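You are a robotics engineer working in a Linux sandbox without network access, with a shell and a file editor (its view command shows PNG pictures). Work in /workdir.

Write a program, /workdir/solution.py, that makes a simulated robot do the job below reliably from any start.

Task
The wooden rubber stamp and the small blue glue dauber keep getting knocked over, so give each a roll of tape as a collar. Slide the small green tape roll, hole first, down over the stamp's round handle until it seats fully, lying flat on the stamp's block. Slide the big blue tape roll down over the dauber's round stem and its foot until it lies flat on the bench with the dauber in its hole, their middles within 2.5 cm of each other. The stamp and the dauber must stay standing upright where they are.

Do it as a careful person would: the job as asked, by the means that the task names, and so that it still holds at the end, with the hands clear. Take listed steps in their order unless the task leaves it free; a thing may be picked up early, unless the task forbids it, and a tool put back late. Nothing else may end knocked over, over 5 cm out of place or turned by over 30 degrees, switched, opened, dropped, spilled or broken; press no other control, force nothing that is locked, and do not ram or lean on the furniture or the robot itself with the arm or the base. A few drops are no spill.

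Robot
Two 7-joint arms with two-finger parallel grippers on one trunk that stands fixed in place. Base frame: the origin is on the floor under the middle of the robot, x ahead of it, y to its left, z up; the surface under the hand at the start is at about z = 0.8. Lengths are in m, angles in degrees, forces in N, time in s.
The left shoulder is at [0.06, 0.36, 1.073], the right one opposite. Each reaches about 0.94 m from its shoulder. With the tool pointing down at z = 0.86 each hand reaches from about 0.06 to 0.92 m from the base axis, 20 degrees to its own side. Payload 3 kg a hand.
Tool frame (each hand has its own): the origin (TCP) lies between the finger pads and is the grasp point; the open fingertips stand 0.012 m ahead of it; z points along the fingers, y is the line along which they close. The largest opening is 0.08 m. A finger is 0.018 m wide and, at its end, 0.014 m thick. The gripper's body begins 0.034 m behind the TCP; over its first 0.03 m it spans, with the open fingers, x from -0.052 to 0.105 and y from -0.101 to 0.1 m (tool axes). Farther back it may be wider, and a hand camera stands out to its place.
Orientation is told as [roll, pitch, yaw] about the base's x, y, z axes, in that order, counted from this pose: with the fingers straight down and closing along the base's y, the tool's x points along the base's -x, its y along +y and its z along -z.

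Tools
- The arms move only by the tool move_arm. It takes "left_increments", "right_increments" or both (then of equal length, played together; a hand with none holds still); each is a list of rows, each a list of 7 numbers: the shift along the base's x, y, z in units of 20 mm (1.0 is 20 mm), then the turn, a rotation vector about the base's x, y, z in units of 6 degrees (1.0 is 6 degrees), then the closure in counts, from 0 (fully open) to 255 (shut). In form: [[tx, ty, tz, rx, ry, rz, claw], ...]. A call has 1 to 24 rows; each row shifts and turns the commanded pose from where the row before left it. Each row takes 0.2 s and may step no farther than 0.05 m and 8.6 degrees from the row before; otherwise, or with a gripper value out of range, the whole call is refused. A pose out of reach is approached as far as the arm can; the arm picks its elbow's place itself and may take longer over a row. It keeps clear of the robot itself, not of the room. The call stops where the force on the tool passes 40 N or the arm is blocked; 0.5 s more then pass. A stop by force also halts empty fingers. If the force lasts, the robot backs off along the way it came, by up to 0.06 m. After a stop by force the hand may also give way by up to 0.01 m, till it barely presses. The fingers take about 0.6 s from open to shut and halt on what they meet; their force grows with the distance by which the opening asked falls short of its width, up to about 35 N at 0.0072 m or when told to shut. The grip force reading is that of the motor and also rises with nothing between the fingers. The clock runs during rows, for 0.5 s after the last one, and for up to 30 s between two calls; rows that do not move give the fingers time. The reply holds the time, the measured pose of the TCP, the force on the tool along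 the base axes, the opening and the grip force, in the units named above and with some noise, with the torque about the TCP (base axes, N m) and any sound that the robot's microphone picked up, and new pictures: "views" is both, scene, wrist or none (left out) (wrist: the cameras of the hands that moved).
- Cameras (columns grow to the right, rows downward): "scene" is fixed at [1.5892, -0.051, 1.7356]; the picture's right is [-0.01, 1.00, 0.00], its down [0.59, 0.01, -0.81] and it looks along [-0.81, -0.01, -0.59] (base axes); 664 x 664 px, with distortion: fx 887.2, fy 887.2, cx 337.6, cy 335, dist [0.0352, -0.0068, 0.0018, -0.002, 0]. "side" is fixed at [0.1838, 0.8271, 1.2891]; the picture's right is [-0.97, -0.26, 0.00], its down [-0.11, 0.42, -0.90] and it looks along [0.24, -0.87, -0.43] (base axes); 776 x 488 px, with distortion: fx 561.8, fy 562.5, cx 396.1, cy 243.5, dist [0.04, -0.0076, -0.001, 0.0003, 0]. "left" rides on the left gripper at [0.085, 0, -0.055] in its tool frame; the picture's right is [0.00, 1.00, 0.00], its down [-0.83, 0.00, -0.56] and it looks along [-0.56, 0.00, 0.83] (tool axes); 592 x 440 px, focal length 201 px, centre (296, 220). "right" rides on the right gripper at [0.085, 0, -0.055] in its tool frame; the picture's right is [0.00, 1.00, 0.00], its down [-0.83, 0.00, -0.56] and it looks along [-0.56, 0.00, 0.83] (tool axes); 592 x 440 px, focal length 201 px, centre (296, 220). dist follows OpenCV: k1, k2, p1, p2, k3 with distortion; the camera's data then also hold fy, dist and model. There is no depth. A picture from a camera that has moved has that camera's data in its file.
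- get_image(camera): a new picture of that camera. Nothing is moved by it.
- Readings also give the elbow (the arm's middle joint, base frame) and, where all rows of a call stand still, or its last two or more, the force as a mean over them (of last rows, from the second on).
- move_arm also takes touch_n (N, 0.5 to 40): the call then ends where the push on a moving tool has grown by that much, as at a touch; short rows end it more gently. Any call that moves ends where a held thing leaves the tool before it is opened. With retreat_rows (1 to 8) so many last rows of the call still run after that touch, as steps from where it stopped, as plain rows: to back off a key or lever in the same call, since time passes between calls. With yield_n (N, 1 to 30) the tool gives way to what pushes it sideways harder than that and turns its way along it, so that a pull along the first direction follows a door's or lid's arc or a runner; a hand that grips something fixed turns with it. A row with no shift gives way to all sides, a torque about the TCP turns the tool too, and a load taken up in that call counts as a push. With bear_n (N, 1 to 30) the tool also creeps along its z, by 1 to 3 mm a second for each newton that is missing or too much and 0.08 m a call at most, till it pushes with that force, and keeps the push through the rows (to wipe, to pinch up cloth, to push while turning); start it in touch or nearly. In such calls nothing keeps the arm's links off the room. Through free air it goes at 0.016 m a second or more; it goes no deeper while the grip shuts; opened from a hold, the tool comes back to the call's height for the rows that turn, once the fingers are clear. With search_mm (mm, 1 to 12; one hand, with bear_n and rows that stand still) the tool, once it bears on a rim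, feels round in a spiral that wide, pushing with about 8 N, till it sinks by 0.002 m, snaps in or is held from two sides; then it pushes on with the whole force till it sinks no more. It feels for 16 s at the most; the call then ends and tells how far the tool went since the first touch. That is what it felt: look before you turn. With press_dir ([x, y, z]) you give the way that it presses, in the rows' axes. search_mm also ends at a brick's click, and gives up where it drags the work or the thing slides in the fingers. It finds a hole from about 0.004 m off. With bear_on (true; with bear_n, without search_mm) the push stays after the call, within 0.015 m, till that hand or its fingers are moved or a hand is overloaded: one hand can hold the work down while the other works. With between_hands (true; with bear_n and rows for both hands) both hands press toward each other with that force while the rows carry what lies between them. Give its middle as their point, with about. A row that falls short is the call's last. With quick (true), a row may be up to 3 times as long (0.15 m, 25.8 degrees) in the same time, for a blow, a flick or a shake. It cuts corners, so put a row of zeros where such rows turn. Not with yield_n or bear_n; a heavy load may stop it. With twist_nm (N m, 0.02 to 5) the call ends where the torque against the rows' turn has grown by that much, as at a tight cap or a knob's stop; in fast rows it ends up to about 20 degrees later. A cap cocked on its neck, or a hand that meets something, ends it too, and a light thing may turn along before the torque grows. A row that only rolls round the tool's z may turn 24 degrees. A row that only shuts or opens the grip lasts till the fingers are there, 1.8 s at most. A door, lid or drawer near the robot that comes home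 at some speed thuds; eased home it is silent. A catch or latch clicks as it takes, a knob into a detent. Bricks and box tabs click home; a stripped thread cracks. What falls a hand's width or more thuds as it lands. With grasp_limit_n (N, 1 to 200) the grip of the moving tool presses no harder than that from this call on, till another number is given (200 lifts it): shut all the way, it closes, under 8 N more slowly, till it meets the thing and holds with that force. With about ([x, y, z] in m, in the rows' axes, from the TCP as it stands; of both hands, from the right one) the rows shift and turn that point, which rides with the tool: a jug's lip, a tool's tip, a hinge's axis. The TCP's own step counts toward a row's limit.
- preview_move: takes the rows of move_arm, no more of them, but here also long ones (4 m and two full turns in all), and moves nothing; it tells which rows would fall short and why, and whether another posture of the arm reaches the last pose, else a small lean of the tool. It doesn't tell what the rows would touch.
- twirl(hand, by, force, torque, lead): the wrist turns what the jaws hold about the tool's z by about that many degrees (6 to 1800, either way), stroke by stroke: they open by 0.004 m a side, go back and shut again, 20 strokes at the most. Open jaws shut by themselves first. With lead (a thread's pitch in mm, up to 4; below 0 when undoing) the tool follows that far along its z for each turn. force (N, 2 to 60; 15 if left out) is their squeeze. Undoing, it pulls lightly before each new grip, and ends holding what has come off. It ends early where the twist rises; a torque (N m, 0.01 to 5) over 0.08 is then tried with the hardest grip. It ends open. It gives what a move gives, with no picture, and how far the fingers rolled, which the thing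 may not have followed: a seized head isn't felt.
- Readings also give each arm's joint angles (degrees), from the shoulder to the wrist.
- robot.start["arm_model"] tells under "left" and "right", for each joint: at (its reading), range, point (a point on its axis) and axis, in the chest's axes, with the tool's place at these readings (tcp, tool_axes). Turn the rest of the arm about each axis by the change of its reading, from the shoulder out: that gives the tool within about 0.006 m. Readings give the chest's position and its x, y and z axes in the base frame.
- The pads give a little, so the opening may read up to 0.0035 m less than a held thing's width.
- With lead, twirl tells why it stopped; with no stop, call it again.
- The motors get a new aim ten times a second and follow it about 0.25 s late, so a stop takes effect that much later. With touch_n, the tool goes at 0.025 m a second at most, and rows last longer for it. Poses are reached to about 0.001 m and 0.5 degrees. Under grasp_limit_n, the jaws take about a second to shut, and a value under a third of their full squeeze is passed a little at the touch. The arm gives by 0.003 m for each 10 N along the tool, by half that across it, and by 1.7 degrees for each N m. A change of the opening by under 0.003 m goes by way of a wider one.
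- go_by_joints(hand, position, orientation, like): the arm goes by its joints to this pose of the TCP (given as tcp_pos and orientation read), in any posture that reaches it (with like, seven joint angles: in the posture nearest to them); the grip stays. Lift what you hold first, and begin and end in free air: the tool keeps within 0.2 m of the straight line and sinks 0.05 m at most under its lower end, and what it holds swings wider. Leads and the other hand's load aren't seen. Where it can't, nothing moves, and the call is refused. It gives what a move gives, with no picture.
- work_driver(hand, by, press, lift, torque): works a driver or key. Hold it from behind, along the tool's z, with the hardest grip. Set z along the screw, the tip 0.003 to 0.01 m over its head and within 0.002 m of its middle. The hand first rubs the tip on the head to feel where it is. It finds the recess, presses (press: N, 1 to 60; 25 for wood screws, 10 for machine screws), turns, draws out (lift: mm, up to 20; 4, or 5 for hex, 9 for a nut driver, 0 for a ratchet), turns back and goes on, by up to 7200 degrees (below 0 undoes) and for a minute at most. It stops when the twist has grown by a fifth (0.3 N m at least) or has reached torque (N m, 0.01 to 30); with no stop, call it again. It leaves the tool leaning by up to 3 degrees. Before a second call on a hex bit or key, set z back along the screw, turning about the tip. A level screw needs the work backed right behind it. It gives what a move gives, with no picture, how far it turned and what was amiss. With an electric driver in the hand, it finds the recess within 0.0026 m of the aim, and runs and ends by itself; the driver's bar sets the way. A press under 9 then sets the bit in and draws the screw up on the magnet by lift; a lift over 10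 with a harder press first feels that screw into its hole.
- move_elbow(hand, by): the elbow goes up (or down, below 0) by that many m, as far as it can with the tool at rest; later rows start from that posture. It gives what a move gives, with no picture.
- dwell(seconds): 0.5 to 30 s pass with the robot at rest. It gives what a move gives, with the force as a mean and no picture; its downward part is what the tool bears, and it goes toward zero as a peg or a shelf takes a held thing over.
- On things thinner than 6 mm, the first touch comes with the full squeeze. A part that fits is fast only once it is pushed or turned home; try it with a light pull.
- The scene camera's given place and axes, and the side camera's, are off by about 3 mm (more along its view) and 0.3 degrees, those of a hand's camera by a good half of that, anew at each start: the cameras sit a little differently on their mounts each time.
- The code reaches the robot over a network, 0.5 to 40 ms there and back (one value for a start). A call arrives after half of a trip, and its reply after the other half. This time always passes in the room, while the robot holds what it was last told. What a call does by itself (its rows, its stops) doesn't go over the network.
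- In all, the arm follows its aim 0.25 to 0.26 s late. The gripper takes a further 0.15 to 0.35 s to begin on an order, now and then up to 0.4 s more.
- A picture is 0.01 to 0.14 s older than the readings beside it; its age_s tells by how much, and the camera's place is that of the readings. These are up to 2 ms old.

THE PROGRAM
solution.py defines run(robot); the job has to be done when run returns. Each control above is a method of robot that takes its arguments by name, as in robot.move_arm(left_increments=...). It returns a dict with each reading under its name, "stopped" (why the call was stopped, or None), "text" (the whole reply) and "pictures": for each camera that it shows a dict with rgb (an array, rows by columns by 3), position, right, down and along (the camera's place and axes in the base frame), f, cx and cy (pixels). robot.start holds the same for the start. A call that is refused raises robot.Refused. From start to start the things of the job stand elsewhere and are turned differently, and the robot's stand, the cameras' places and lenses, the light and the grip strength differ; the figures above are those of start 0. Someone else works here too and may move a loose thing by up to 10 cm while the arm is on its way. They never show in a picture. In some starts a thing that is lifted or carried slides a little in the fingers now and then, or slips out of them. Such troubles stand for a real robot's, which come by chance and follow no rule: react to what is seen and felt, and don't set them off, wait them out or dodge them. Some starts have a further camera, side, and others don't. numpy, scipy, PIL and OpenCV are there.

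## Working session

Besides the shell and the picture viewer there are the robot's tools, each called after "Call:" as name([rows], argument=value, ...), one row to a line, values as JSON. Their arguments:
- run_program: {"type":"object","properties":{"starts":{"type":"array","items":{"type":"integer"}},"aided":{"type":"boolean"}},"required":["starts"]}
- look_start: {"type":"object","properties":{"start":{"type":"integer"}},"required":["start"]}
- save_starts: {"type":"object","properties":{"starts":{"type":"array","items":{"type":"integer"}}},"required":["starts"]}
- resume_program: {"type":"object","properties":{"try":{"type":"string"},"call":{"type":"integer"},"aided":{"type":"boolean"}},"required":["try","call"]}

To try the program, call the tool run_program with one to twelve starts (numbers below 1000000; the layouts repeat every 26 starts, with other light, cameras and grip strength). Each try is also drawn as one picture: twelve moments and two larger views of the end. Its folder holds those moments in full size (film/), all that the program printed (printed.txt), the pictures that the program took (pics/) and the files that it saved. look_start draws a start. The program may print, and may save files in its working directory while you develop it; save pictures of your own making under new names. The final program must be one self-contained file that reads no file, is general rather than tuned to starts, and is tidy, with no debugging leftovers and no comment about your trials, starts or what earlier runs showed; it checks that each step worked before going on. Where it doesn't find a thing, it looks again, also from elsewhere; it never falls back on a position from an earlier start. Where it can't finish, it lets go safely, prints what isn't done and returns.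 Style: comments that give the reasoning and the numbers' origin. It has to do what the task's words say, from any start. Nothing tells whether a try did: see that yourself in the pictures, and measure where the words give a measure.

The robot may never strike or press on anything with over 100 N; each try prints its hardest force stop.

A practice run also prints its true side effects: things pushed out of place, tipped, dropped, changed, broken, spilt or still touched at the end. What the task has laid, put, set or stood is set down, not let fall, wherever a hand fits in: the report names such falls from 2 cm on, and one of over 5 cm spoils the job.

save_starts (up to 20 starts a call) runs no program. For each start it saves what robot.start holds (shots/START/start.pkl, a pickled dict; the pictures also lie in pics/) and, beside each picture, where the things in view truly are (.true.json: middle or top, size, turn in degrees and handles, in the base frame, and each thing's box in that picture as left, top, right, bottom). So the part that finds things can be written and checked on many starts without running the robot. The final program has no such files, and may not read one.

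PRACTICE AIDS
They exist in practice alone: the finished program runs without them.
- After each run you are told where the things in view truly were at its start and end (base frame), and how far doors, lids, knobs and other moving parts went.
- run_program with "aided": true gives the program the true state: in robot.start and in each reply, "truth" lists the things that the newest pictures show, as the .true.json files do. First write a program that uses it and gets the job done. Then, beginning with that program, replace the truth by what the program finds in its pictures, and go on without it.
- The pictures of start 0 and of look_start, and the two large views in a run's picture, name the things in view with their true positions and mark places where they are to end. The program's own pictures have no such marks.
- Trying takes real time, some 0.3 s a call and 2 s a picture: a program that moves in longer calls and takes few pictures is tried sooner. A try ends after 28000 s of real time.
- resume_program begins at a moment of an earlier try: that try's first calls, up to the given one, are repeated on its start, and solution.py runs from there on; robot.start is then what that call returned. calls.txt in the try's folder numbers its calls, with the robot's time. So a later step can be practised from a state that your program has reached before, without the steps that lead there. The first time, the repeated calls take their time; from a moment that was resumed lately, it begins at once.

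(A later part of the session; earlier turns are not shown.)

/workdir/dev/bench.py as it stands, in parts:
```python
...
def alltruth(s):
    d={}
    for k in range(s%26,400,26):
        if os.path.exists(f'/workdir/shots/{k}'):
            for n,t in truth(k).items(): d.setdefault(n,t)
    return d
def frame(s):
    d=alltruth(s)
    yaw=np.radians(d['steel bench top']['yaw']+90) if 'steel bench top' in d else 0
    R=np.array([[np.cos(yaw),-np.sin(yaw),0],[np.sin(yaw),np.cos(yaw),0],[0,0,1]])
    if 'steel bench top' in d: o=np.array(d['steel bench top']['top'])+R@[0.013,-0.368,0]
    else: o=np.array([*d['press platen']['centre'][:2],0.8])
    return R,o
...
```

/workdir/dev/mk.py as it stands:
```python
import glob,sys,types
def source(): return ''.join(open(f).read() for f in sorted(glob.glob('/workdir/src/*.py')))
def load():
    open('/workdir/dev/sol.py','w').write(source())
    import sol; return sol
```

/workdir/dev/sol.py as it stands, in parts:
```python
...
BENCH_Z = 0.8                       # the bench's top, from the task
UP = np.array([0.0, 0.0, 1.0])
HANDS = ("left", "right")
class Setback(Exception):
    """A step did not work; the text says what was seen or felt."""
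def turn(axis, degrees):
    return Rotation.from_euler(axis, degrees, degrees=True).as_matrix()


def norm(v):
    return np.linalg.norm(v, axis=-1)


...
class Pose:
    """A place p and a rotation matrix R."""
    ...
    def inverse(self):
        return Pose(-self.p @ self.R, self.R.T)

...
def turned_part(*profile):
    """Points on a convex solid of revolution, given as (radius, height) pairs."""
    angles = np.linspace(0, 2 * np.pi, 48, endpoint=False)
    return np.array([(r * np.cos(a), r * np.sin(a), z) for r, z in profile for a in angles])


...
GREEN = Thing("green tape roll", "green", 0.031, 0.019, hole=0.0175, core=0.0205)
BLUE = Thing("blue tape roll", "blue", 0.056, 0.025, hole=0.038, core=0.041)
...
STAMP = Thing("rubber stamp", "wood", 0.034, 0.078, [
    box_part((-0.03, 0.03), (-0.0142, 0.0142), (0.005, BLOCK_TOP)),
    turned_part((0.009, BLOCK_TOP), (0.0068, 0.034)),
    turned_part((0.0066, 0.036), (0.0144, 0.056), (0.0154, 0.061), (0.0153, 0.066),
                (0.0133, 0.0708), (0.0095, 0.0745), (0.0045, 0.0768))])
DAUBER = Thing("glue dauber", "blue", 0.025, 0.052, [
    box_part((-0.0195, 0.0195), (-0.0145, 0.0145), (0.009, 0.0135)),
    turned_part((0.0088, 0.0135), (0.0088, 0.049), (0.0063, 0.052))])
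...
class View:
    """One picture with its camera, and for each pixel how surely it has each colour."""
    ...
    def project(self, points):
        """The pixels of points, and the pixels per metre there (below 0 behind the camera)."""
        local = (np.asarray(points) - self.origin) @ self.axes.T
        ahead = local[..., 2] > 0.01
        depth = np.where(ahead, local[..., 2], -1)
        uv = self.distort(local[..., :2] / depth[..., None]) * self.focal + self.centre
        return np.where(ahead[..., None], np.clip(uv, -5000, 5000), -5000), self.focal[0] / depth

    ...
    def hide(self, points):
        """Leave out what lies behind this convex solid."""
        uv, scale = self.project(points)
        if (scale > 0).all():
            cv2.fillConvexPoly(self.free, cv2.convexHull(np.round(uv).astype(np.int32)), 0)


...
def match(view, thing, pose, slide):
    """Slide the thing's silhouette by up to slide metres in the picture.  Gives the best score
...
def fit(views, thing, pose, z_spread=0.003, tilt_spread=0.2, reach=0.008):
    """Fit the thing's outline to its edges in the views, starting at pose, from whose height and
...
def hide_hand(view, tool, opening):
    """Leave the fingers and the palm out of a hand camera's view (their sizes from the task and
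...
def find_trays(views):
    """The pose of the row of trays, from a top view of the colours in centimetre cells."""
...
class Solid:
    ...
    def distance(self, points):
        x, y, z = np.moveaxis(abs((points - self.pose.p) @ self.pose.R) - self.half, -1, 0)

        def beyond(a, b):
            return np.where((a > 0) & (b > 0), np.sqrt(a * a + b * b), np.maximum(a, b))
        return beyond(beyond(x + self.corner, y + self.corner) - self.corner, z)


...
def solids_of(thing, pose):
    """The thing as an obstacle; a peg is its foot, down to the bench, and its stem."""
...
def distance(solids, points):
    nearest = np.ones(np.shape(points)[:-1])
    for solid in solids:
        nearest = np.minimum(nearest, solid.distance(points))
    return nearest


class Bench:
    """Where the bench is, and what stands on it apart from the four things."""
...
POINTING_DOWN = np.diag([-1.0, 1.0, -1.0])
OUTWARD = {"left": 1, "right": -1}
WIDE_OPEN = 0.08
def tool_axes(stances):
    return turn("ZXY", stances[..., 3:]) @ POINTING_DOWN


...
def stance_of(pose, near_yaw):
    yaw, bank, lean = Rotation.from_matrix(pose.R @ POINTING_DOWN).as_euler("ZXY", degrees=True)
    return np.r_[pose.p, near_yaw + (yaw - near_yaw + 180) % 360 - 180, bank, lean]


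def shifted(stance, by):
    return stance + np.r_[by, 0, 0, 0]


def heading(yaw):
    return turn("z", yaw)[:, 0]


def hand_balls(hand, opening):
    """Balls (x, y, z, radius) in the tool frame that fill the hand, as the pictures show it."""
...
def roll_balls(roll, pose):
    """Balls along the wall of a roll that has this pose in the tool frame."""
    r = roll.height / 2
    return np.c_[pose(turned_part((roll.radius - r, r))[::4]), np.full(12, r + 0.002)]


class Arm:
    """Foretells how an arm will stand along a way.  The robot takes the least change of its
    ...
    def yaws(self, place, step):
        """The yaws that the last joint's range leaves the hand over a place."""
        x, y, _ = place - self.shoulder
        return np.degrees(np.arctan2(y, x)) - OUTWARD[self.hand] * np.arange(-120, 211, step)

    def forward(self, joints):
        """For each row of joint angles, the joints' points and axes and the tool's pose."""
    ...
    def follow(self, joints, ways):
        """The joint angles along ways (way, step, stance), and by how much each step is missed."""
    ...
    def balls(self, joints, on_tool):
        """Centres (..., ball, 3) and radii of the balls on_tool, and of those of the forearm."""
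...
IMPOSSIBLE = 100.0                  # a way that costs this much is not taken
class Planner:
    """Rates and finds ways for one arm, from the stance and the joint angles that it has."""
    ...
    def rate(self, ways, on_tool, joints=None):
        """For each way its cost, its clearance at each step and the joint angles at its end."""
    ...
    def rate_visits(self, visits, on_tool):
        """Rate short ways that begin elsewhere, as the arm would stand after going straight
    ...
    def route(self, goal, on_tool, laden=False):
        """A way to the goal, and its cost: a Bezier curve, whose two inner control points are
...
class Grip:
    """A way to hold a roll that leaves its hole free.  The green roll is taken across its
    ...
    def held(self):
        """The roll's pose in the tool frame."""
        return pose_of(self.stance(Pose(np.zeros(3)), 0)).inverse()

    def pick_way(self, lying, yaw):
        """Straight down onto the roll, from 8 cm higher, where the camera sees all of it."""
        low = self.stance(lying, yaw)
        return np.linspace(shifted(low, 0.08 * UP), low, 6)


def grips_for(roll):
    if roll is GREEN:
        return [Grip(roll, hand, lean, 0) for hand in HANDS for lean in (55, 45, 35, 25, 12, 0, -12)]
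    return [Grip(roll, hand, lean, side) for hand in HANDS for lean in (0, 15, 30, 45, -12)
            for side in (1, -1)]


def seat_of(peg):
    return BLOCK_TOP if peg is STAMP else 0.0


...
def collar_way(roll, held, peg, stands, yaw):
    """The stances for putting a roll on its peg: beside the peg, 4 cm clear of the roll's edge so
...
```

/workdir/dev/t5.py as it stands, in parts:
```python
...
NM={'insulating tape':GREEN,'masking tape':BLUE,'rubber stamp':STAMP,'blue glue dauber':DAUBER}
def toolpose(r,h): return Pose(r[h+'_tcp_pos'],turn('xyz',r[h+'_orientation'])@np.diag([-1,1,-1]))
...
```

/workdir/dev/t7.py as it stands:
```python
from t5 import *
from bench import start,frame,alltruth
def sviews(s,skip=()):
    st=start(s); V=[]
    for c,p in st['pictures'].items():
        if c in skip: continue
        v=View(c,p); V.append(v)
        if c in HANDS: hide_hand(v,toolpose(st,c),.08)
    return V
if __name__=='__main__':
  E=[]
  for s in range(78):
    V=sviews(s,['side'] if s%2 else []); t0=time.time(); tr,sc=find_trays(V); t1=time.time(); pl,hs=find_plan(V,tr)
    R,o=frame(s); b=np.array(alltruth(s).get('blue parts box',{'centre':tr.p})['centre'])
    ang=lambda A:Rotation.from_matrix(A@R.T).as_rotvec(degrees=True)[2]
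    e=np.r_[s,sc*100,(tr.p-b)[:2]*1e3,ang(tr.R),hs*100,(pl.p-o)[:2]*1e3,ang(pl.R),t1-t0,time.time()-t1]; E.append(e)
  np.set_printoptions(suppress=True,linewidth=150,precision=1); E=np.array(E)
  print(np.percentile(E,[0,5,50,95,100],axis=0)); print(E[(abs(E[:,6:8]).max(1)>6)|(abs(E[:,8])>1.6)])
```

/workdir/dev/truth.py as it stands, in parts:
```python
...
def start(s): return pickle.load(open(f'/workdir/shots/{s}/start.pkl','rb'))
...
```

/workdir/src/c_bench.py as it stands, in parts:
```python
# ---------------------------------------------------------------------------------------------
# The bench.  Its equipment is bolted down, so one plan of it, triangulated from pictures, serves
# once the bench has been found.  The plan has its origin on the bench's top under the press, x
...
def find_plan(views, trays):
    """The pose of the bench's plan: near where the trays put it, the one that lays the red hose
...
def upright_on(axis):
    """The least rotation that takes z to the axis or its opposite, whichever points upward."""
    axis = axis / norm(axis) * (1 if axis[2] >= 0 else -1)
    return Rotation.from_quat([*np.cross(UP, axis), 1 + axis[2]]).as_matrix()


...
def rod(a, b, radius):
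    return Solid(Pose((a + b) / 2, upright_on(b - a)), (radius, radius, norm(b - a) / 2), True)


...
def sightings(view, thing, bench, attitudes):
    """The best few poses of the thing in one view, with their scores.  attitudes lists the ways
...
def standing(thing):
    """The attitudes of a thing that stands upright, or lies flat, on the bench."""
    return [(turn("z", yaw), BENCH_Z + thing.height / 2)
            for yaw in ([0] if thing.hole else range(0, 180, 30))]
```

```bash
cd /workdir; cat > dev/t12.py <<'E'
from t7 import *
ON=['wall','rpost','fpost','table','bins','block','plate','ccyl','feeder','cnc','valve','levers','odds','pcyl','cross','platen','nozzle','bh1','bh2']+['hose%d'%i for i in range(11)]+['tray']*10+['thing']*9
BN=['finger']*8+['palm']*21+['box']*2+['cam']*3+['l7','bump','l6','l6','W','Wo','f1','f2','f3','f4','f5','elbow']
for s in eval(sys.argv[1]):
    st=start(s); T=alltruth(s); R,o=frame(s); tr,_=find_trays(sviews(s)); B=Bench(Pose(o,R),tr)
    T.setdefault('blue glue dauber',dict(centre=[.4,.1,.826],yaw=90))
    P={th:Pose(np.array(T[n]['centre'])-th.middle,turn('z',0 if th.hole else T[n]['yaw'])) for n,th in NM.items()}
    print(s,'origin',o[:2],{t.name[:5]:B.plan.inverse()(P[t].p)[:2].round(3).tolist() for t in P})
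    for h in HANDS:
      A=Arm(h,st); q0=np.radians(st[h+'_joint angles']); s0=stance_of(toolpose(st,h),0)
      for lean in (70,55,45,35,25,12,0,-12):
        g=Grip(GREEN,h,lean,0); ys=A.yaws(P[STAMP].p,3)
        W=np.array([collar_way(GREEN,g.held(),STAMP,P[STAMP],y)[3:] for y in ys])
        q=A.follow(q0,np.linspace(s0,W[:,0],14,axis=1))[0][:,-1]; path,miss=A.follow(q,W)
        C,r=A.balls(path,hand_balls(h,.07)); D=np.array([x.distance(C)-r for x in B.clutter+solids_of(DAUBER,P[DAUBER])]).min(2)
        out=''
        for nohose in (0,1):
            if nohose: D[19:30]=1
            cl=D.min((0,2)); cl[miss.max(1)>.002]=-1; i=cl.argmax()
            if cl[i]>-.02:
                k=np.argsort(D[:,i].min(1))[:2]; out+=f' | yaw {ys[i]:.0f} '+' '.join(f'{ON[j]}-{BN[D[j,i].argmin()]} {D[j,i].min()*1e3:.0f}' for j in k)
            else: out+=' | -'
        if len(out)>9: print('  ',h[0],lean,out)
E
python3 dev/t12.py "[0,18,20,22,7]"
```

```text
0 origin [ 0.701 -0.443] {'green': [-0.176, 0.131], 'blue ': [-0.27, 0.744], 'rubbe': [0.115, 0.108], 'glue ': [-0.274, 0.129]}
   r 70  | yaw 104 valve-l6 -0 hose6-palm 3 | yaw 107 valve-l6 5 rpost-finger 7
   r 55  | yaw 104 rpost-finger 9 bins-finger 9 | yaw 104 rpost-finger 9 bins-finger 9
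   r 45  | yaw 104 rpost-cam 6 bins-finger 9 | yaw 104 rpost-cam 6 bins-finger 9
   r 35  | yaw 98 bins-finger 5 rpost-cam 5 | yaw 104 rpost-finger 8 bins-finger 9
   r 25  | yaw 92 bins-finger 0 rpost-cam 2 | yaw 104 rpost-finger 8 bins-finger 9
   r 12  | yaw 83 hose0-f1 -15 hose1-f1 -12 | yaw 86 pcyl-f1 -9 bins-palm -7
   r -12  | yaw -100 bins-palm -16 hose0-f1 -15 | yaw -91 pcyl-f1 -5 bins-palm -3
18 origin [ 0.701 -0.243] {'green': [-0.176, 0.071], 'blue ': [-0.295, 0.604], 'rubbe': [0.139, 0.164], 'glue ': [-0.301, 0.343]}
   l 70  | yaw -191 hose5-bump -11 hose6-bump -10 | yaw -194 rpost-palm -4 valve-palm -3
   l 55  | yaw -200 rpost-palm 1 valve-palm 1 | yaw -200 rpost-palm 1 valve-palm 1
   l 45  | yaw -215 valve-palm 9 levers-palm 11 | yaw -215 valve-palm 9 levers-palm 11
   l 35  | yaw -215 levers-palm 13 rpost-palm 14 | yaw -215 levers-palm 13 rpost-palm 14
   r 70  | yaw 155 valve-palm -15 hose4-W -13 | yaw 164 valve-palm -4 rpost-palm -2
   r 55  | yaw 137 valve-palm 2 levers-palm 2 | yaw 137 valve-palm 2 levers-palm 2
   r 45  | yaw 134 levers-palm -1 hose3-W -0 | yaw 143 valve-palm 9 levers-palm 10
   r 35  | yaw 131 hose2-f1 -11 hose1-f1 -10 | yaw 146 rpost-palm 12 levers-palm 14
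   r 25  | yaw 134 hose1-f1 -13 hose3-W -12 | yaw 134 rpost-palm 22 levers-palm 25
   r 12  | yaw 152 hose0-f2 -14 hose3-W -12 | yaw 149 pcyl-f1 -7 rpost-palm -2
   r -12  | yaw -31 hose0-f1 -18 hose1-f1 -16 | yaw -31 pcyl-f1 -2 rpost-palm -2
20 origin [ 0.751 -0.443] {'green': [-0.344, 0.143], 'blue ': [-0.323, 0.821], 'rubbe': [0.036, 0.134], 'glue ': [-0.27, 0.156]}
   r 70  | yaw 100 hose6-finger -5 tray-l7 -5 | yaw 169 table-palm 1 tray-palm 1
   r 55  | yaw 97 hose6-finger -7 hose5-finger -5 | yaw 91 tray-palm 30 valve-bump 32
   r 45  | yaw 94 hose6-finger -7 hose5-finger -5 | yaw 73 rpost-cam 28 tray-palm 30
   r 35  | yaw 85 hose6-finger -7 hose2-Wo -3 | yaw 70 rpost-cam 23 cross-cam 24
   r 25  | yaw 52 hose1-f1 -9 hose6-finger -8 | yaw 67 cross-cam 17 bins-palm 18
   r 12  | yaw 142 hose1-Wo -19 hose3-l6 -18 | yaw 64 platen-cam 10 cross-cam 11
   r 0  | - | yaw -110 pcyl-Wo -1 rpost-palm 2
   r -12  | yaw -35 hose3-l6 -20 hose2-bump -19 | yaw -35 rpost-box 19 platen-palm 19
22 origin [ 0.751 -0.343] {'green': [-0.249, 0.335], 'blue ': [-0.346, 0.58], 'rubbe': [-0.167, -0.066], 'glue ': [-0.245, 0.43]}
   r 70  | yaw 163 block-finger -8 plate-finger 21 | yaw 163 block-finger -8 plate-finger 21
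   r 55  | yaw 163 block-finger -9 ccyl-finger 21 | yaw 163 block-finger -9 ccyl-finger 21
   r 45  | yaw 169 block-finger -5 bh2-cam 12 | yaw 169 block-finger -5 bh2-cam 12
   r 35  | yaw 196 bh1-cam -3 ccyl-finger -3 | yaw 196 bh1-cam -3 ccyl-finger -3
   r 25  | yaw 139 bh2-cam -17 bh1-palm -15 | yaw 139 bh2-cam -17 bh1-palm -15
   r 12  | yaw -5 bh1-box -19 bh2-box -19 | yaw -5 bh1-box -19 bh2-box -19
   r 0  | yaw 13 bh1-box -5 bh2-palm -4 | yaw 13 bh1-box -5 bh2-palm -4
   r -12  | yaw 4 ccyl-finger 5 bh2-box 6 | yaw 4 ccyl-finger 5 bh2-box 6
7 origin [ 0.751 -0.393] {'green': [-0.199, -0.073], 'blue ': [-0.293, 0.554], 'rubbe': [-0.202, 0.145], 'glue ': [-0.234, 0.358]}
   l 70  | yaw -171 tray-finger 74 plate-palm 77 | yaw -171 tray-finger 74 plate-palm 77
   l 55  | yaw -168 plate-palm 75 tray-finger 76 | yaw -168 plate-palm 75 tray-finger 76
   l 45  | yaw -168 block-palm 75 tray-finger 76 | yaw -168 block-palm 75 tray-finger 76
   l 35  | yaw -171 tray-finger 74 block-palm 77 | yaw -171 tray-finger 74 block-palm 77
   l 25  | yaw -171 tray-finger 74 block-palm 74 | yaw -171 tray-finger 74 block-palm 74
   l 12  | yaw -174 tray-palm 70 nozzle-palm 72 | yaw -174 tray-palm 70 nozzle-palm 72
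   l 0  | yaw -81 tray-palm 69 hose4-palm 76 | yaw -81 tray-palm 69 tray-palm 90
   l -12  | yaw 6 tray-palm 70 nozzle-palm 72 | yaw 6 tray-palm 70 nozzle-palm 72
   r 70  | yaw 181 tray-finger 70 plate-finger 84 | yaw 181 tray-finger 70 plate-finger 84
   r 55  | yaw 184 tray-finger 71 plate-finger 83 | yaw 184 tray-finger 71 plate-finger 83
   r 45  | yaw 187 tray-finger 73 plate-palm 82 | yaw 187 tray-finger 73 plate-palm 82
   r 35  | yaw 190 tray-finger 74 block-palm 75 | yaw 190 tray-finger 74 block-palm 75
   r 25  | yaw 190 block-palm 73 tray-finger 74 | yaw 190 block-palm 73 tray-finger 74
   r 12  | yaw -89 hose4-palm 74 hose3-palm 75 | yaw -86 nozzle-l7 78 tray-cam 79
   r 0  | yaw 85 tray-box 71 bh1-cam 73 | yaw 85 tray-box 71 bh1-cam 73
   r -12  | yaw 7 nozzle-palm 70 bh1-palm 71 | yaw 7 nozzle-palm 70 bh1-palm 71
```

```bash
cd /workdir; cat >> src/c_bench.py <<'E'
def tumbled(roll):
    """The attitudes of a roll that has fallen: flat on something, leaning, or on its edge."""
    attitudes = [(np.eye(3), BENCH_Z + roll.height / 2 + z) for z in (0.02, 0.045)]
    for tilt, yaws in ((25, range(0, 360, 60)), (55, range(0, 360, 45)), (90, range(0, 180, 20))):
        sine, cosine = np.sin(np.radians(tilt)), np.cos(np.radians(tilt))
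        height = BENCH_Z + roll.radius * sine + roll.height / 2 * cosine
        attitudes += [(turn("ZY", (yaw, tilt)), height) for yaw in yaws]
    return attitudes


def confirm(view, thing, pose, slide):
    """The thing's exact pose near the given one, and how well the view bears it out.  A thing in
    plain view scores 0.6 to 0.95; other things of its colour seldom reach 0.35."""
    score, pose, in_view = match(view, thing, pose, slide)
    if score < 0.2:
        return pose, 0.0
    # A roll's outline tells its height and tilt once its radius spans some 20 pixels.
    large = view.project(pose.p)[1] * thing.radius > 20
    if thing.hole and (large or pose.tilt > 10):
        pose, share = fit([view], thing, pose, 0.02 if large else 0.004, 20)
    else:
        pose, share = fit([view], thing, pose, 0.001)
    score, _, in_view = match(view, thing, pose, 0)
    return pose, score * share * min(1, 0.3 + in_view)


def find(views, thing, bench, attitudes):
    """The likeliest pose of the thing (or None), scored by the best view and half the next."""
    found = [(None, 0.0)]
    for view in views:
        for pose in sightings(view, thing, bench, attitudes):
            pose, score = confirm(view, thing, pose, 0)
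            if score < 0.2 or distance(bench.clutter, pose(UP * 0.008)) < -0.008 * bool(thing.hole):
                continue
            votes = [(view, pose, score)] + [(other, *confirm(other, thing, pose, 0.015))
                                             for other in views if other is not view]
            scores = sorted([score for _, _, score in votes] + [0])
            _, pose, _ = max((vote for vote in votes if vote[2] > 0.75 * scores[-1]),
                             key=lambda vote: vote[0].project(vote[1].p)[1])      # the closest view
            found.append((pose, scores[-1] + 0.5 * scores[-2]))
    return max(found, key=lambda entry: entry[1])


E
cat > src/e_job.py <<'E'
# ---------------------------------------------------------------------------------------------
# The job
# ---------------------------------------------------------------------------------------------

TOUCH_N = 3                         # six times the force reading's noise
SURE = {GREEN: 0.4, BLUE: 0.4, STAMP: 0.55, DAUBER: 0.55}      # least score; see confirm


class Job:
    """The robot, what it knows of the bench, and the steps of the work."""

    def __init__(self, robot):
        self.robot, self.reading = robot, robot.start
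        self.arms = {hand: Arm(hand, robot.start) for hand in HANDS}
        self.yaw = dict.fromkeys(HANDS, 0.0)                    # last asked for, not wrapped
        self.claw = dict.fromkeys(HANDS, 0)
        self.mount = {hand: np.zeros(3) for hand in HANDS}      # each camera's error, tool frame
        self.bench = None
        self.where = {}                                         # each thing's pose, as last seen
        self.grip = self.held = None                            # while a roll is in a hand

    # ----- moving

    def tool(self, hand):
        return Pose(self.reading[f"{hand}_tcp_pos"],
                    turn("xyz", self.reading[f"{hand}_orientation"]) @ POINTING_DOWN)

    def stance(self, hand):
        return stance_of(self.tool(hand), self.yaw[hand])

    def joints(self, hand):
        return np.radians(self.reading[f"{hand}_joint angles"])

    def opening(self, hand):
        return self.reading[f"{hand}_opening"]

    def laden(self, hand):
        return self.grip is not None and self.grip.hand == hand

    def body(self, hand):
        balls = hand_balls(hand, self.opening(hand))
        return np.vstack([balls, roll_balls(self.grip.roll, self.held)]) if self.laden(hand) else balls

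    def planner(self, hand, without=(), other_arm=True):
        obstacles = [rod(arm.shoulder - 0.4 * UP, arm.shoulder + 0.09 * UP, 0.11)
                     for arm in self.arms.values()]
        for thing, pose in self.where.items():
            if thing not in without and not (self.grip and thing is self.grip.roll):
                obstacles += solids_of(thing, pose)
        if other_arm:
            other = HANDS[hand == "left"]
            points = self.arms[other].forward(self.joints(other)[None])[0][0]
            obstacles += [rod(a, b, 0.11) for a, b in (
                points[[0, 3]], points[[3, 4]], self.tool(other)([0.015 * UP, -0.27 * UP]))]
        return Planner(self.arms[hand], self.stance(hand), self.joints(hand), self.bench, obstacles)

    def send(self, hand, rows, **options):
        """Play rows of shifts and turns.  Gives None, or why the robot stopped."""
        for first in range(0, len(rows), 24):
            batch = [[*map(float, row), self.claw[hand]] for row in rows[first:first + 24]]
            try:
                self.reading = self.robot.move_arm(**{f"{hand}_increments": batch}, **options)
            except self.robot.Refused as refusal:
                raise Setback(f"a move was refused ({refusal})") from None
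            if self.reading["stopped"]:
                return self.reading["stopped"]
        return None

    def move(self, hand, stances, step=0.04, **options):
        """Go through the stances in rows of at most step, easing in and out.  The rows count from
        the measured pose, so each move also takes out the error that the last one left."""
        way = np.vstack([self.stance(hand), stances])
        legs = np.diff(way, axis=0)
        along = np.r_[0, np.cumsum(np.maximum(norm(legs[:, :3]) / step,
                                              abs(legs[:, 3:]).sum(axis=1) / min(8, 400 * step)))]
        s = np.linspace(0, 1, int(1.4 * along[-1]) + 2)
        s -= 0.4 * np.sin(2 * np.pi * s) / (2 * np.pi)
        way = np.stack([np.interp(s * along[-1], along, column) for column in way.T], -1)
        axes = tool_axes(way)
        turns = Rotation.from_matrix(axes[1:] @ axes[:-1].transpose(0, 2, 1)).as_rotvec(degrees=True)
        stopped = self.send(hand, np.hstack([np.diff(way[:, :3], axis=0) / 0.02, turns / 6]), **options)
        self.yaw[hand] = way[np.argmin(norm(way[:, :3] - self.tool(hand).p)) if stopped else -1, 3]
        return stopped

    def feel(self, hand, stances):
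        """Move slowly and stop at a touch."""
        return self.move(hand, stances, step=0.005, touch_n=TOUCH_N)

    def set_jaws(self, hand, opening):
        self.claw[hand] = round(255 * (1 - min(opening, WIDE_OPEN) / WIDE_OPEN))
        self.send(hand, np.zeros((3, 6)))

    def travel(self, hand, goal):
        """Go to a stance by a planned way, and by feel wherever that way is narrow."""
        planner, body = self.planner(hand), self.body(hand)
        way, cost = planner.route(goal, body, self.laden(hand))
        if cost >= IMPOSSIBLE:
            raise Setback(f"the {hand} hand finds no clear way")
        narrow = planner.rate(way[None], body)[1][0] < 0.012
        for slow, legs in itertools.groupby(range(1, len(way)), lambda i: narrow[i - 1:i + 1].any()):
            stances = way[list(legs)]
            stopped = self.feel(hand, stances) if slow else self.move(hand, stances)
            if stopped:
                raise Setback(f"the {hand} hand stopped on its way ({stopped})")
        if norm(self.tool(hand).p - goal[:3]) > 0.015:
            raise Setback(f"the {hand} hand fell short of its aim")

    def park(self, hand):
        """Take a hand out to its own side, clear of the bench and of the other arm's work."""
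        yaw = 45 * OUTWARD[hand]
        goal = np.r_[self.arms[hand].shoulder + 0.36 * heading(yaw) + 0.03 * UP, yaw, 0, 0]
        if norm(self.tool(hand).p - goal[:3]) > 0.02:
            self.travel(hand, goal)

    def rise(self, hand):
        """Lift a hand straight up till it, and what it holds, is higher than the pegs."""
        missing = BENCH_Z + 0.125 - self.tool(hand).p[2]
        if missing > 0.01:
            self.move(hand, [shifted(self.stance(hand), missing * UP)], 0.005, touch_n=3 * TOUCH_N)

    # ----- looking

    def view(self, camera, picture=None):
        view = View(camera, picture or self.robot.get_image(camera=camera)["pictures"][camera])
        if camera in HANDS:
            hide_hand(view, self.tool(camera), self.opening(camera))
            view.origin += self.tool(camera).R @ self.mount[camera]
        return view

    def views(self):
        return [self.view(camera) for camera in self.robot.start["pictures"]]

    def survey(self):
        """Find the bench, and whichever things the first pictures show."""
        views = [self.view(*entry) for entry in self.robot.start["pictures"].items()]
        trays, _ = find_trays(views)
        self.bench = Bench(find_plan(views, trays)[0], trays)
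        for thing in SURE:
            self.spot(thing, views, standing(thing))

    def spot(self, thing, views, attitudes):
        pose, score = find(views, thing, self.bench, attitudes)
        if score >= SURE[thing]:
            self.where[thing] = pose
        return score >= SURE[thing]

    def look_at(self, place):
        """Bring a hand's camera over a place, with the place in the middle of its picture, and
        tell which hand it is."""
        options = []
        for hand in HANDS:
            stances = []
            for yaw, lean, far in itertools.product(self.arms[hand].yaws(place, 30), (0, 20, 45),
                                                    (0.2, 0.27, 0.36)):
                stance = np.r_[place, yaw, 0, lean]
                aim = np.array([0.085, 0, -0.055]) + far * np.array([-0.56, 0, 0.83])
                stances.append((shifted(stance, -tool_axes(stance) @ aim), far))
            costs = self.planner(hand, other_arm=False).rate_visits(
                [(stance, stance) for stance, _ in stances], self.body(hand))
            options += [(cost + 20 * far, hand, stance) for cost, (stance, far) in zip(costs, stances)]
        cost, hand, stance = min(options, key=lambda option: option[0])
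        if cost >= IMPOSSIBLE:
            return None
        self.park(HANDS[hand == "left"])
        self.travel(hand, stance)
        return hand

    def locate(self, thing):
        """Look for a thing with all cameras, and from one place after another until it shows."""
        places = [self.bench.plan([x, y, 0]) for x in (-0.28, 0.03) for y in (0.15, 0.45, 0.75, -0.1)]
        if thing in self.where:
            last = self.where.pop(thing).p * [1, 1, 0] + BENCH_Z * UP
            places = [last] + sorted(places, key=lambda place: norm(place - last))
        for place in [None] + places:
            if place is not None and not self.look_at(place):
                continue
            views = self.views()
            if (self.spot(thing, views, standing(thing))
                    or thing.hole and self.spot(thing, views, tumbled(thing))):
                return
        raise Setback(f"the {thing.name} is nowhere to be seen")

    def measure(self, thing, view):
        """Take a thing's exact pose from a close view; gives how far it is from where it was."""
        before = self.where[thing]
        pose, score = confirm(view, thing, before, 0.015)
        if score > 0.7:
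            self.where[thing] = pose
        elif not self.spot(thing, [view], standing(thing) + [(before.R, before(thing.middle)[2])]):
            self.lost = thing
            raise Setback(f"the {thing.name} is not where it was seen")
        return norm(self.where[thing](thing.middle) - before(thing.middle))

    def calibrate(self, hand, roll):
        """A roll that lies flat on the bench shows by how much the hand's camera errs in height.
        The error sideways cancels, as the same camera measures the held roll and the peg."""
        pose = self.where[roll]
        error = UP * (BENCH_Z - pose.p[2])
        if pose.tilt < 3 and norm(error) < 0.009:
            self.mount[hand] += error @ self.tool(hand).R
            self.where[roll] = Pose(pose.p + error)
        else:
            R = upright_on(pose.R[:, 2])
            self.where[roll] = Pose(pose(roll.middle) - R @ roll.middle, R)

    def check_hold(self):
        """Measure how the roll now sits in the fingers.  Gives the view, with the roll left out."""
        hand, roll = self.grip.hand, self.grip.roll
        view, tool = self.view(hand), self.tool(hand)
        pose, score = confirm(view, roll, tool * self.held, 0.015)
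        if self.opening(hand) < 0.5 * self.grip.width or score < SURE[roll]:
            self.where[roll] = tool * self.held
            self.grip, self.lost = None, roll
            raise Setback(f"the {roll.name} is no longer in the fingers")
        self.held = tool.inverse() * pose
        view.hide(pose(turned_part((roll.radius + 0.002, 0), (roll.radius + 0.002, roll.height))))
        return view

    # ----- the steps

    def best_collar_way(self, grip, held, peg, planner, yaws):
        ways = [collar_way(grip.roll, held, peg, self.where[peg], yaw) for yaw in yaws]
        costs = planner.rate_visits(ways, hand_balls(grip.hand, grip.width + 0.006))
        return ways[np.argmin(costs)], costs.min()

    def choose_grip(self, roll, peg):
        """The hand, grip and yaw with the most room, both at the roll and later at the peg."""
        options = []
        for grip in grips_for(roll):
            arm = self.arms[grip.hand]
            yaws = arm.yaws(self.where[roll].p, 15)
            costs = self.planner(grip.hand, [roll], other_arm=False).rate_visits(
                [grip.pick_way(self.where[roll], yaw) for yaw in yaws],
                hand_balls(grip.hand, grip.opening))
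            if costs.min() < IMPOSSIBLE:
                _, later = self.best_collar_way(
                    grip, grip.held(), peg, self.planner(grip.hand, [roll, peg], other_arm=False),
                    arm.yaws(self.where[peg].p, 6))
                options.append((grip.cost + costs.min() + later, grip, yaws[np.argmin(costs)]))
        cost, grip, yaw = min(options, key=lambda option: option[0], default=(IMPOSSIBLE, 0, 0))
        if cost >= IMPOSSIBLE:
            raise Setback(f"no hand has room to take the {roll.name} to the {peg.name}")
        return grip, yaw

    def pick(self, roll, peg):
        grip, yaw = self.choose_grip(roll, peg)
        hand = grip.hand
        self.park(HANDS[hand == "left"])
        self.set_jaws(hand, grip.opening)
        self.travel(hand, grip.pick_way(self.where[roll], yaw)[0])
        moved = self.measure(roll, self.view(hand))
        self.calibrate(hand, roll)
        if moved > 0.02:
            raise Setback(f"the {roll.name} lies {100 * moved:.0f} cm from where it was seen")
        # Down in two stages, the first of which ends with the fingertips just above the roll;
        # after each, the roll has to be where it was.
        for height in (0.025, 0.0):
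            touched = self.feel(hand, [shifted(grip.stance(self.where[roll], yaw), height * UP)])
            moved = self.measure(roll, self.view(hand))
            self.calibrate(hand, roll)
            if moved > 0.004:
                raise Setback(f"the {roll.name} has moved under the hand")
            if touched and norm(self.tool(hand).p - grip.stance(self.where[roll], yaw)[:3]) > 0.004:
                raise Setback(f"the hand met something on its way down to the {roll.name}")
        self.set_jaws(hand, 0)
        if abs(self.opening(hand) - grip.width) > 0.007:
            width = self.opening(hand)
            self.set_jaws(hand, grip.opening)
            raise Setback(f"the fingers shut to {1000 * width:.0f} mm, which is not the {roll.name}")
        self.grip, self.held = grip, self.tool(hand).inverse() * self.where[roll]
        self.move(hand, [shifted(self.stance(hand), 0.08 * UP)], step=0.015)
        self.check_hold()

    def put_on(self, peg):
        grip, hand, roll = self.grip, self.grip.hand, self.grip.roll
        way, cost = self.best_collar_way(grip, self.held, peg, self.planner(hand, [peg]),
                                         self.arms[hand].yaws(self.where[peg].p, 3))
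        if cost >= IMPOSSIBLE:
            raise Setback(f"the hand has no room over the {peg.name}")
        yaw = way[0, 3]
        self.travel(hand, way[0])
        moved = self.measure(peg, self.check_hold())
        if moved > 0.02:
            raise Setback(f"the {peg.name} stands {100 * moved:.0f} cm from where it was seen")

        def over_seat(height):
            return shifted(collar_way(roll, self.held, peg, self.where[peg], yaw)[-1], height * UP)
        top = peg.height - seat_of(peg)
        touched = None
        for height in (top + 0.02, top + 0.005, top - 0.003, top - 0.01, 0.012, -0.004):
            touched = self.feel(hand, [over_seat(height)])
            if touched:
                break
            if height > top:
                self.check_hold()
        self.check_hold()
        self.where[roll] = self.tool(hand) * self.held
        short = self.where[roll].p[2] - BENCH_Z - seat_of(peg)
        if short > 0.015:
            raise Setback(f"the {roll.name} stopped {1000 * short:.0f} mm above its seat")
        self.let_go()

    def let_go(self):
        """Open by 4 mm a side, which doesn't reach the peg, and leave straight upward."""
        hand, self.grip = self.grip.hand, None
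        self.set_jaws(hand, self.opening(hand) + 0.009)
        self.rise(hand)

    def is_collared(self, roll, peg, view):
        """Whether a close view shows the roll flat on its seat with the peg upright in its hole."""
        pose, score = confirm(view, roll, self.where[roll], 0.015)
        if score < SURE[roll]:
            self.lost = roll
            return False
        self.where[roll] = pose
        peg_score, stands, _ = match(view, peg, self.where[peg], 0.012)
        return (peg_score > 0.35 and norm((pose.p - stands.p)[:2]) < min(0.022, roll.hole)
                and pose.tilt < 5 and abs(pose.p[2] - BENCH_Z - seat_of(peg)) < 0.007)

    def collar(self, roll, peg):
        self.lost = None
        for _ in range(8):
            try:
                for thing in (roll, peg):
                    if thing not in self.where or thing is self.lost:
                        self.locate(thing)
                self.lost = None
                if not self.grip:
                    self.pick(roll, peg)
                hand = self.grip.hand
                self.put_on(peg)
                if self.is_collared(roll, peg, self.view(hand)):
                    return True
                raise Setback(f"the {roll.name} does not lie as it should")
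            except Setback as setback:
                print(f"Setback: {setback}.")
                for hand in HANDS:
                    self.rise(hand)
        return False


def run(robot):
    job = Job(robot)
    job.survey()
    for roll, peg in ((GREEN, STAMP), (BLUE, DAUBER)):
        done = job.collar(roll, peg)
        print(f"{'Done' if done else 'NOT DONE'}: the {roll.name} around the {peg.name}.")
    for hand in HANDS:
        job.park(hand)
E
cat > dev/wrap.py <<'E'


# ===== practice wrapper =====
import pickle as _pk, time as _tm, traceback as _tb
_run=run; _LOG=[]; _PICS=[]
def _f(x):
    if isinstance(x,Pose): return 'P%s/t%.0f'%(np.round(x.p,4).tolist(),x.tilt)
    if isinstance(x,Thing): return x.name.split()[0]
    if isinstance(x,View): return 'V'+x.camera+str(getattr(x,'n',''))
    if isinstance(x,Grip): return f'Grip({x.hand},{x.lean},{x.side})'
    if isinstance(x,np.ndarray): return str(np.round(x if x.ndim==1 else x.reshape(-1,x.shape[-1])[-1],4 if x.shape[-1]==3 else 3).tolist())
    if isinstance(x,(list,tuple)): return '('+','.join(_f(y) for y in x)+')' if len(x)<5 else '[%d]'%len(x)
    if isinstance(x,(float,np.floating)): return '%.4g'%x
    if isinstance(x,(Job,Planner,Bench,dict)): return ''
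    return str(x)[:90]
def _trace(owner,name,extra=None):
    f=getattr(owner,name,None)
    if f is None: return
    def g(*a,**k):
        t0=_tm.process_time(); r='EXC'
        try: r=f(*a,**k); return r
        except Exception as e: r='EXC '+str(e); raise
        finally: _LOG.append(f"{_J[0].reading['t'] if _J else 0:6.1f} {name} {' '.join(_f(x) for x in a)} -> {_f(r)} {extra(*a) if extra else ''}"+(f" [{_tm.process_time()-t0:.1f}s]" if _tm.process_time()-t0>1 else ''))
    setattr(owner,name,g)
_J=[]
_oi=Job.__init__
def _init(s,r): _oi(s,r); _J[:]=[s]
Job.__init__=_init
_ov=Job.view
def _view(s,c,p=None):
    p=p or s.robot.get_image(camera=c)['pictures'][c]; v=_ov(s,c,p); v.n=len(_PICS)
    _PICS.append((f"t{s.reading['t']}",c,p,{**{k:x for k,x in s.reading.items() if k!='pictures'},'mount':{h:m.copy() for h,m in s.mount.items()}})); return v
Job.view=_view
_trace(Job,'move',lambda s,h,st,*a:f"err{np.round((s.tool(h).p-np.array(st)[-1][:3])*1e3,1).tolist()} F{s.reading[h+'_force']} o{s.opening(h)} {[v for k,v in s.reading.items() if 'sound' in k or 'heard' in k] or ''}")
_trace(Job,'set_jaws',lambda s,h,o:f"o{s.opening(h)} {s.reading[h+'_grip_force']}N F{s.reading[h+'_force']}")
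_trace(Job,'measure',lambda s,t,*a:_f(s.where.get(t)))
_trace(Job,'spot',lambda s,t,*a:_f(s.where.get(t)))
_trace(Job,'check_hold',lambda s,*a:_f(s.held)+' '+(_f(s.tool(s.grip.hand)*s.held) if s.grip else ''))
_trace(Job,'is_collared',lambda s,r,*a:_f(s.where.get(r)))
for _n in ('choose_grip','look_at','locate','put_down','register'): _trace(Job,_n)
_trace(Planner,'route')
def run(robot):
    try: _main(robot) if '_main' in globals() else _run(robot)
    except Exception: print(_tb.format_exc()[-900:]); raise
    finally:
        open('log.txt','w').write('\n'.join(_LOG)+'\n'); _pk.dump(_PICS[:60],open('pics.pkl','wb'))
E
cat > dev/build.py <<'E'
from mk import *
s=source()
if 'final' not in sys.argv:
    s+=open('/workdir/dev/wrap.py').read()
    for f in sys.argv[1:]: s+=open(f).read()
open('/workdir/solution.py','w').write(s); compile(s,'solution.py','exec'); print(len(source().splitlines()),'lines')
E
python3 dev/build.py
```

```text
1157 lines
```

Call:
run_program(starts=[1,4])

```text
start 1: the program ran to its end; ended at 157 s after 88 calls; force stops 0; side effects: none; picture: runs/008_start1/film.png
truly, at the start (base frame, m): insulating tape middle [0.439, -0.233, 0.809], turned -81.0 degrees; rubber stamp middle [0.514, -0.382, 0.839], turned 127.0 degrees; masking tape middle [0.451, 0.078, 0.812], turned -154.0 degrees; pine blank middle [0.619, -0.038, 0.834], turned -89.0 degrees; pine blank middle [0.62, -0.036, 0.822], turned -90.0 degrees; pine blank middle [0.62, -0.038, 0.81], turned -88.0 degrees; blue parts box middle [0.62, -0.095, 0.822], turned -90.0 degrees; pine blank middle [0.622, -0.153, 0.834], turned -88.0 degrees; pine blank middle [0.621, -0.153, 0.822], turned -88.0 degrees; pine blank middle [0.622, -0.153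, 0.81], turned -90.0 degrees; cork pad middle [0.615, 0.115, 0.811], turned -90.0 degrees; cork pad middle [0.616, 0.113, 0.808], turned -93.0 degrees; cork pad middle [0.615, 0.116, 0.805], turned -88.0 degrees; green cork tray middle [0.615, 0.115, 0.809], turned -90.0 degrees; cork glue pot middle [0.743, -0.06, 0.815], turned -90.0 degrees; press platen middle [0.701, -0.443, 0.946], slid to -0.0 (shut 0.0, open 0.07)
truly, at the end (base frame, m): insulating tape middle [0.515, -0.382, 0.826], turned -43.0 degrees; rubber stamp middle [0.514, -0.382, 0.839], turned 127.0 degrees; masking tape middle [0.358, -0.275, 0.812], turned -129.0 degrees; clamp pad middle [0.577, -0.534, 0.83], slid to -0.0 (shut 0.0, open 0.03); clear acrylic offcut middle [0.494, -0.804, 0.755], turned -108.0 degrees; blue glue dauber middle [0.361, -0.283, 0.826], turned -89.0 degrees; short grey plastic strip middle [0.57, -0.818, 0.808], turned -90.0 degrees; press platen middle [0.701, -0.443, 0.946], slid to -0.0 (shut 0.0, open 0.07)
truly, parts that move: press platen slides from 0 (shut) to 70 (open) mm: -0 at the start, -0 to -0 on the way, -0 at the end; clamp pad slides from 0 (shut) to 30 (open) mm: -0 at the start, -0 to -0 on the way, -0 at the end; fittings drawer slides from 0 (shut) to 340 (open) mm: 0 at the start, 0 to 0 on the way, 0 at the end; packing drawer slides from 0 (shut) to 340 (open) mm: 0 at the start, 0 to 0 on the way, 0 at the end; transfer pusher slides from 0 (shut) to 122 (open) mm: -0 at the start, -0 to -0 on the way, -0 at the end; tools drawer slides from 0 (shut) to 340 (open) mm: 0 at the start, 0 to 0 on the way, 0 at the end; stock drawer slides from 0 (shut) to 340 (open) mm: 0 at the start, 0 to 0 on the way, 0 at the end
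Setback: the green tape roll is no longer in the fingers.
Setback: the green tape roll lies 9 cm from where it was seen.
Done: the green tape roll around the rubber stamp.
Done: the blue tape roll around the glue dauber.

start 4: the program ran to its end; ended at 100 s after 54 calls; force stops 0; side effects: none; picture: runs/008_start4/film.png
truly, at the start (base frame, m): insulating tape middle [0.378, -0.161, 0.809], turned 15.0 degrees; rubber stamp middle [0.479, -0.199, 0.839], turned -78.0 degrees; masking tape middle [0.396, 0.152, 0.812], turned 95.0 degrees; steel bench top top [0.738, -0.025, 0.8], turned -90.0 degrees; press platen middle [0.751, -0.393, 0.946], slid to -0.0 (shut 0.0, open 0.07); pine blank middle [0.669, 0.043, 0.834], turned -89.0 degrees; cork pad middle [0.665, 0.196, 0.811], turned -90.0 degrees; cork pad middle [0.666, 0.194, 0.808], turned -93.0 degrees; cork pad middle [0.665, 0.197, 0.805], turned -88.0 degrees; green cork tray middle [0.665, 0.196, 0.809], turned -90.0 degrees; pine blank middle [0.67, 0.045, 0.822], turned -91.0 degrees; pine blank middle [0.67, 0.043, 0.81], turned -88.0 degrees; green feed lever middle [0.913, 0.155, 0.883], turned to -25.0 degrees (shut -25.0, open 25.0); blue transfer lever middle [0.913, 0.095, 0.883], turned to -25.0 degrees (shut -25.0, open 25.0); pine blank middle [0.672, -0.072, 0.834], turned -88.0 degrees; blue parts box middle [0.67, -0.014, 0.822], turned -90.0 degrees
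truly, at the end (base frame, m): insulating tape middle [0.479, -0.199, 0.826], turned 33.0 degrees; rubber stamp middle [0.479, -0.199, 0.839], turned -78.0 degrees; masking tape middle [0.379, -0.016, 0.812], turned 90.0 degrees; steel bench top top [0.738, -0.025, 0.8], turned -90.0 degrees; clamp pad middle [0.627, -0.484, 0.83], slid to -0.0 (shut 0.0, open 0.03); clear acrylic offcut middle [0.544, -0.754, 0.755], turned -108.0 degrees
truly, parts that move: press platen slides from 0 (shut) to 70 (open) mm: -0 at the start, -0 to -0 on the way, -0 at the end; green feed lever turns from -25 (shut) to 25 (open) degrees: -25 at the start, -25 to -25 on the way, -25 at the end; blue transfer lever turns from -25 (shut) to 25 (open) degrees: -25 at the start, -25 to -25 on the way, -25 at the end; clamp pad slides from 0 (shut) to 30 (open) mm: -0 at the start, -0 to -0 on the way, -0 at the end; fittings drawer slides from 0 (shut) to 340 (open) mm: 0 at the start, 0 to 0 on the way, 0 at the end; packing drawer slides from 0 (shut) to 340 (open) mm: 0 at the start, 0 to 0 on the way, 0 at the end; tools drawer slides from 0 (shut) to 340 (open) mm: 0 at the start, 0 to 0 on the way, 0 at the end; stock drawer slides from 0 (shut) to 340 (open) mm: 0 at the start, 0 to 0 on the way, 0 at the end
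Done: the green tape roll around the rubber stamp.
Done: the blue tape roll around the glue dauber.
```

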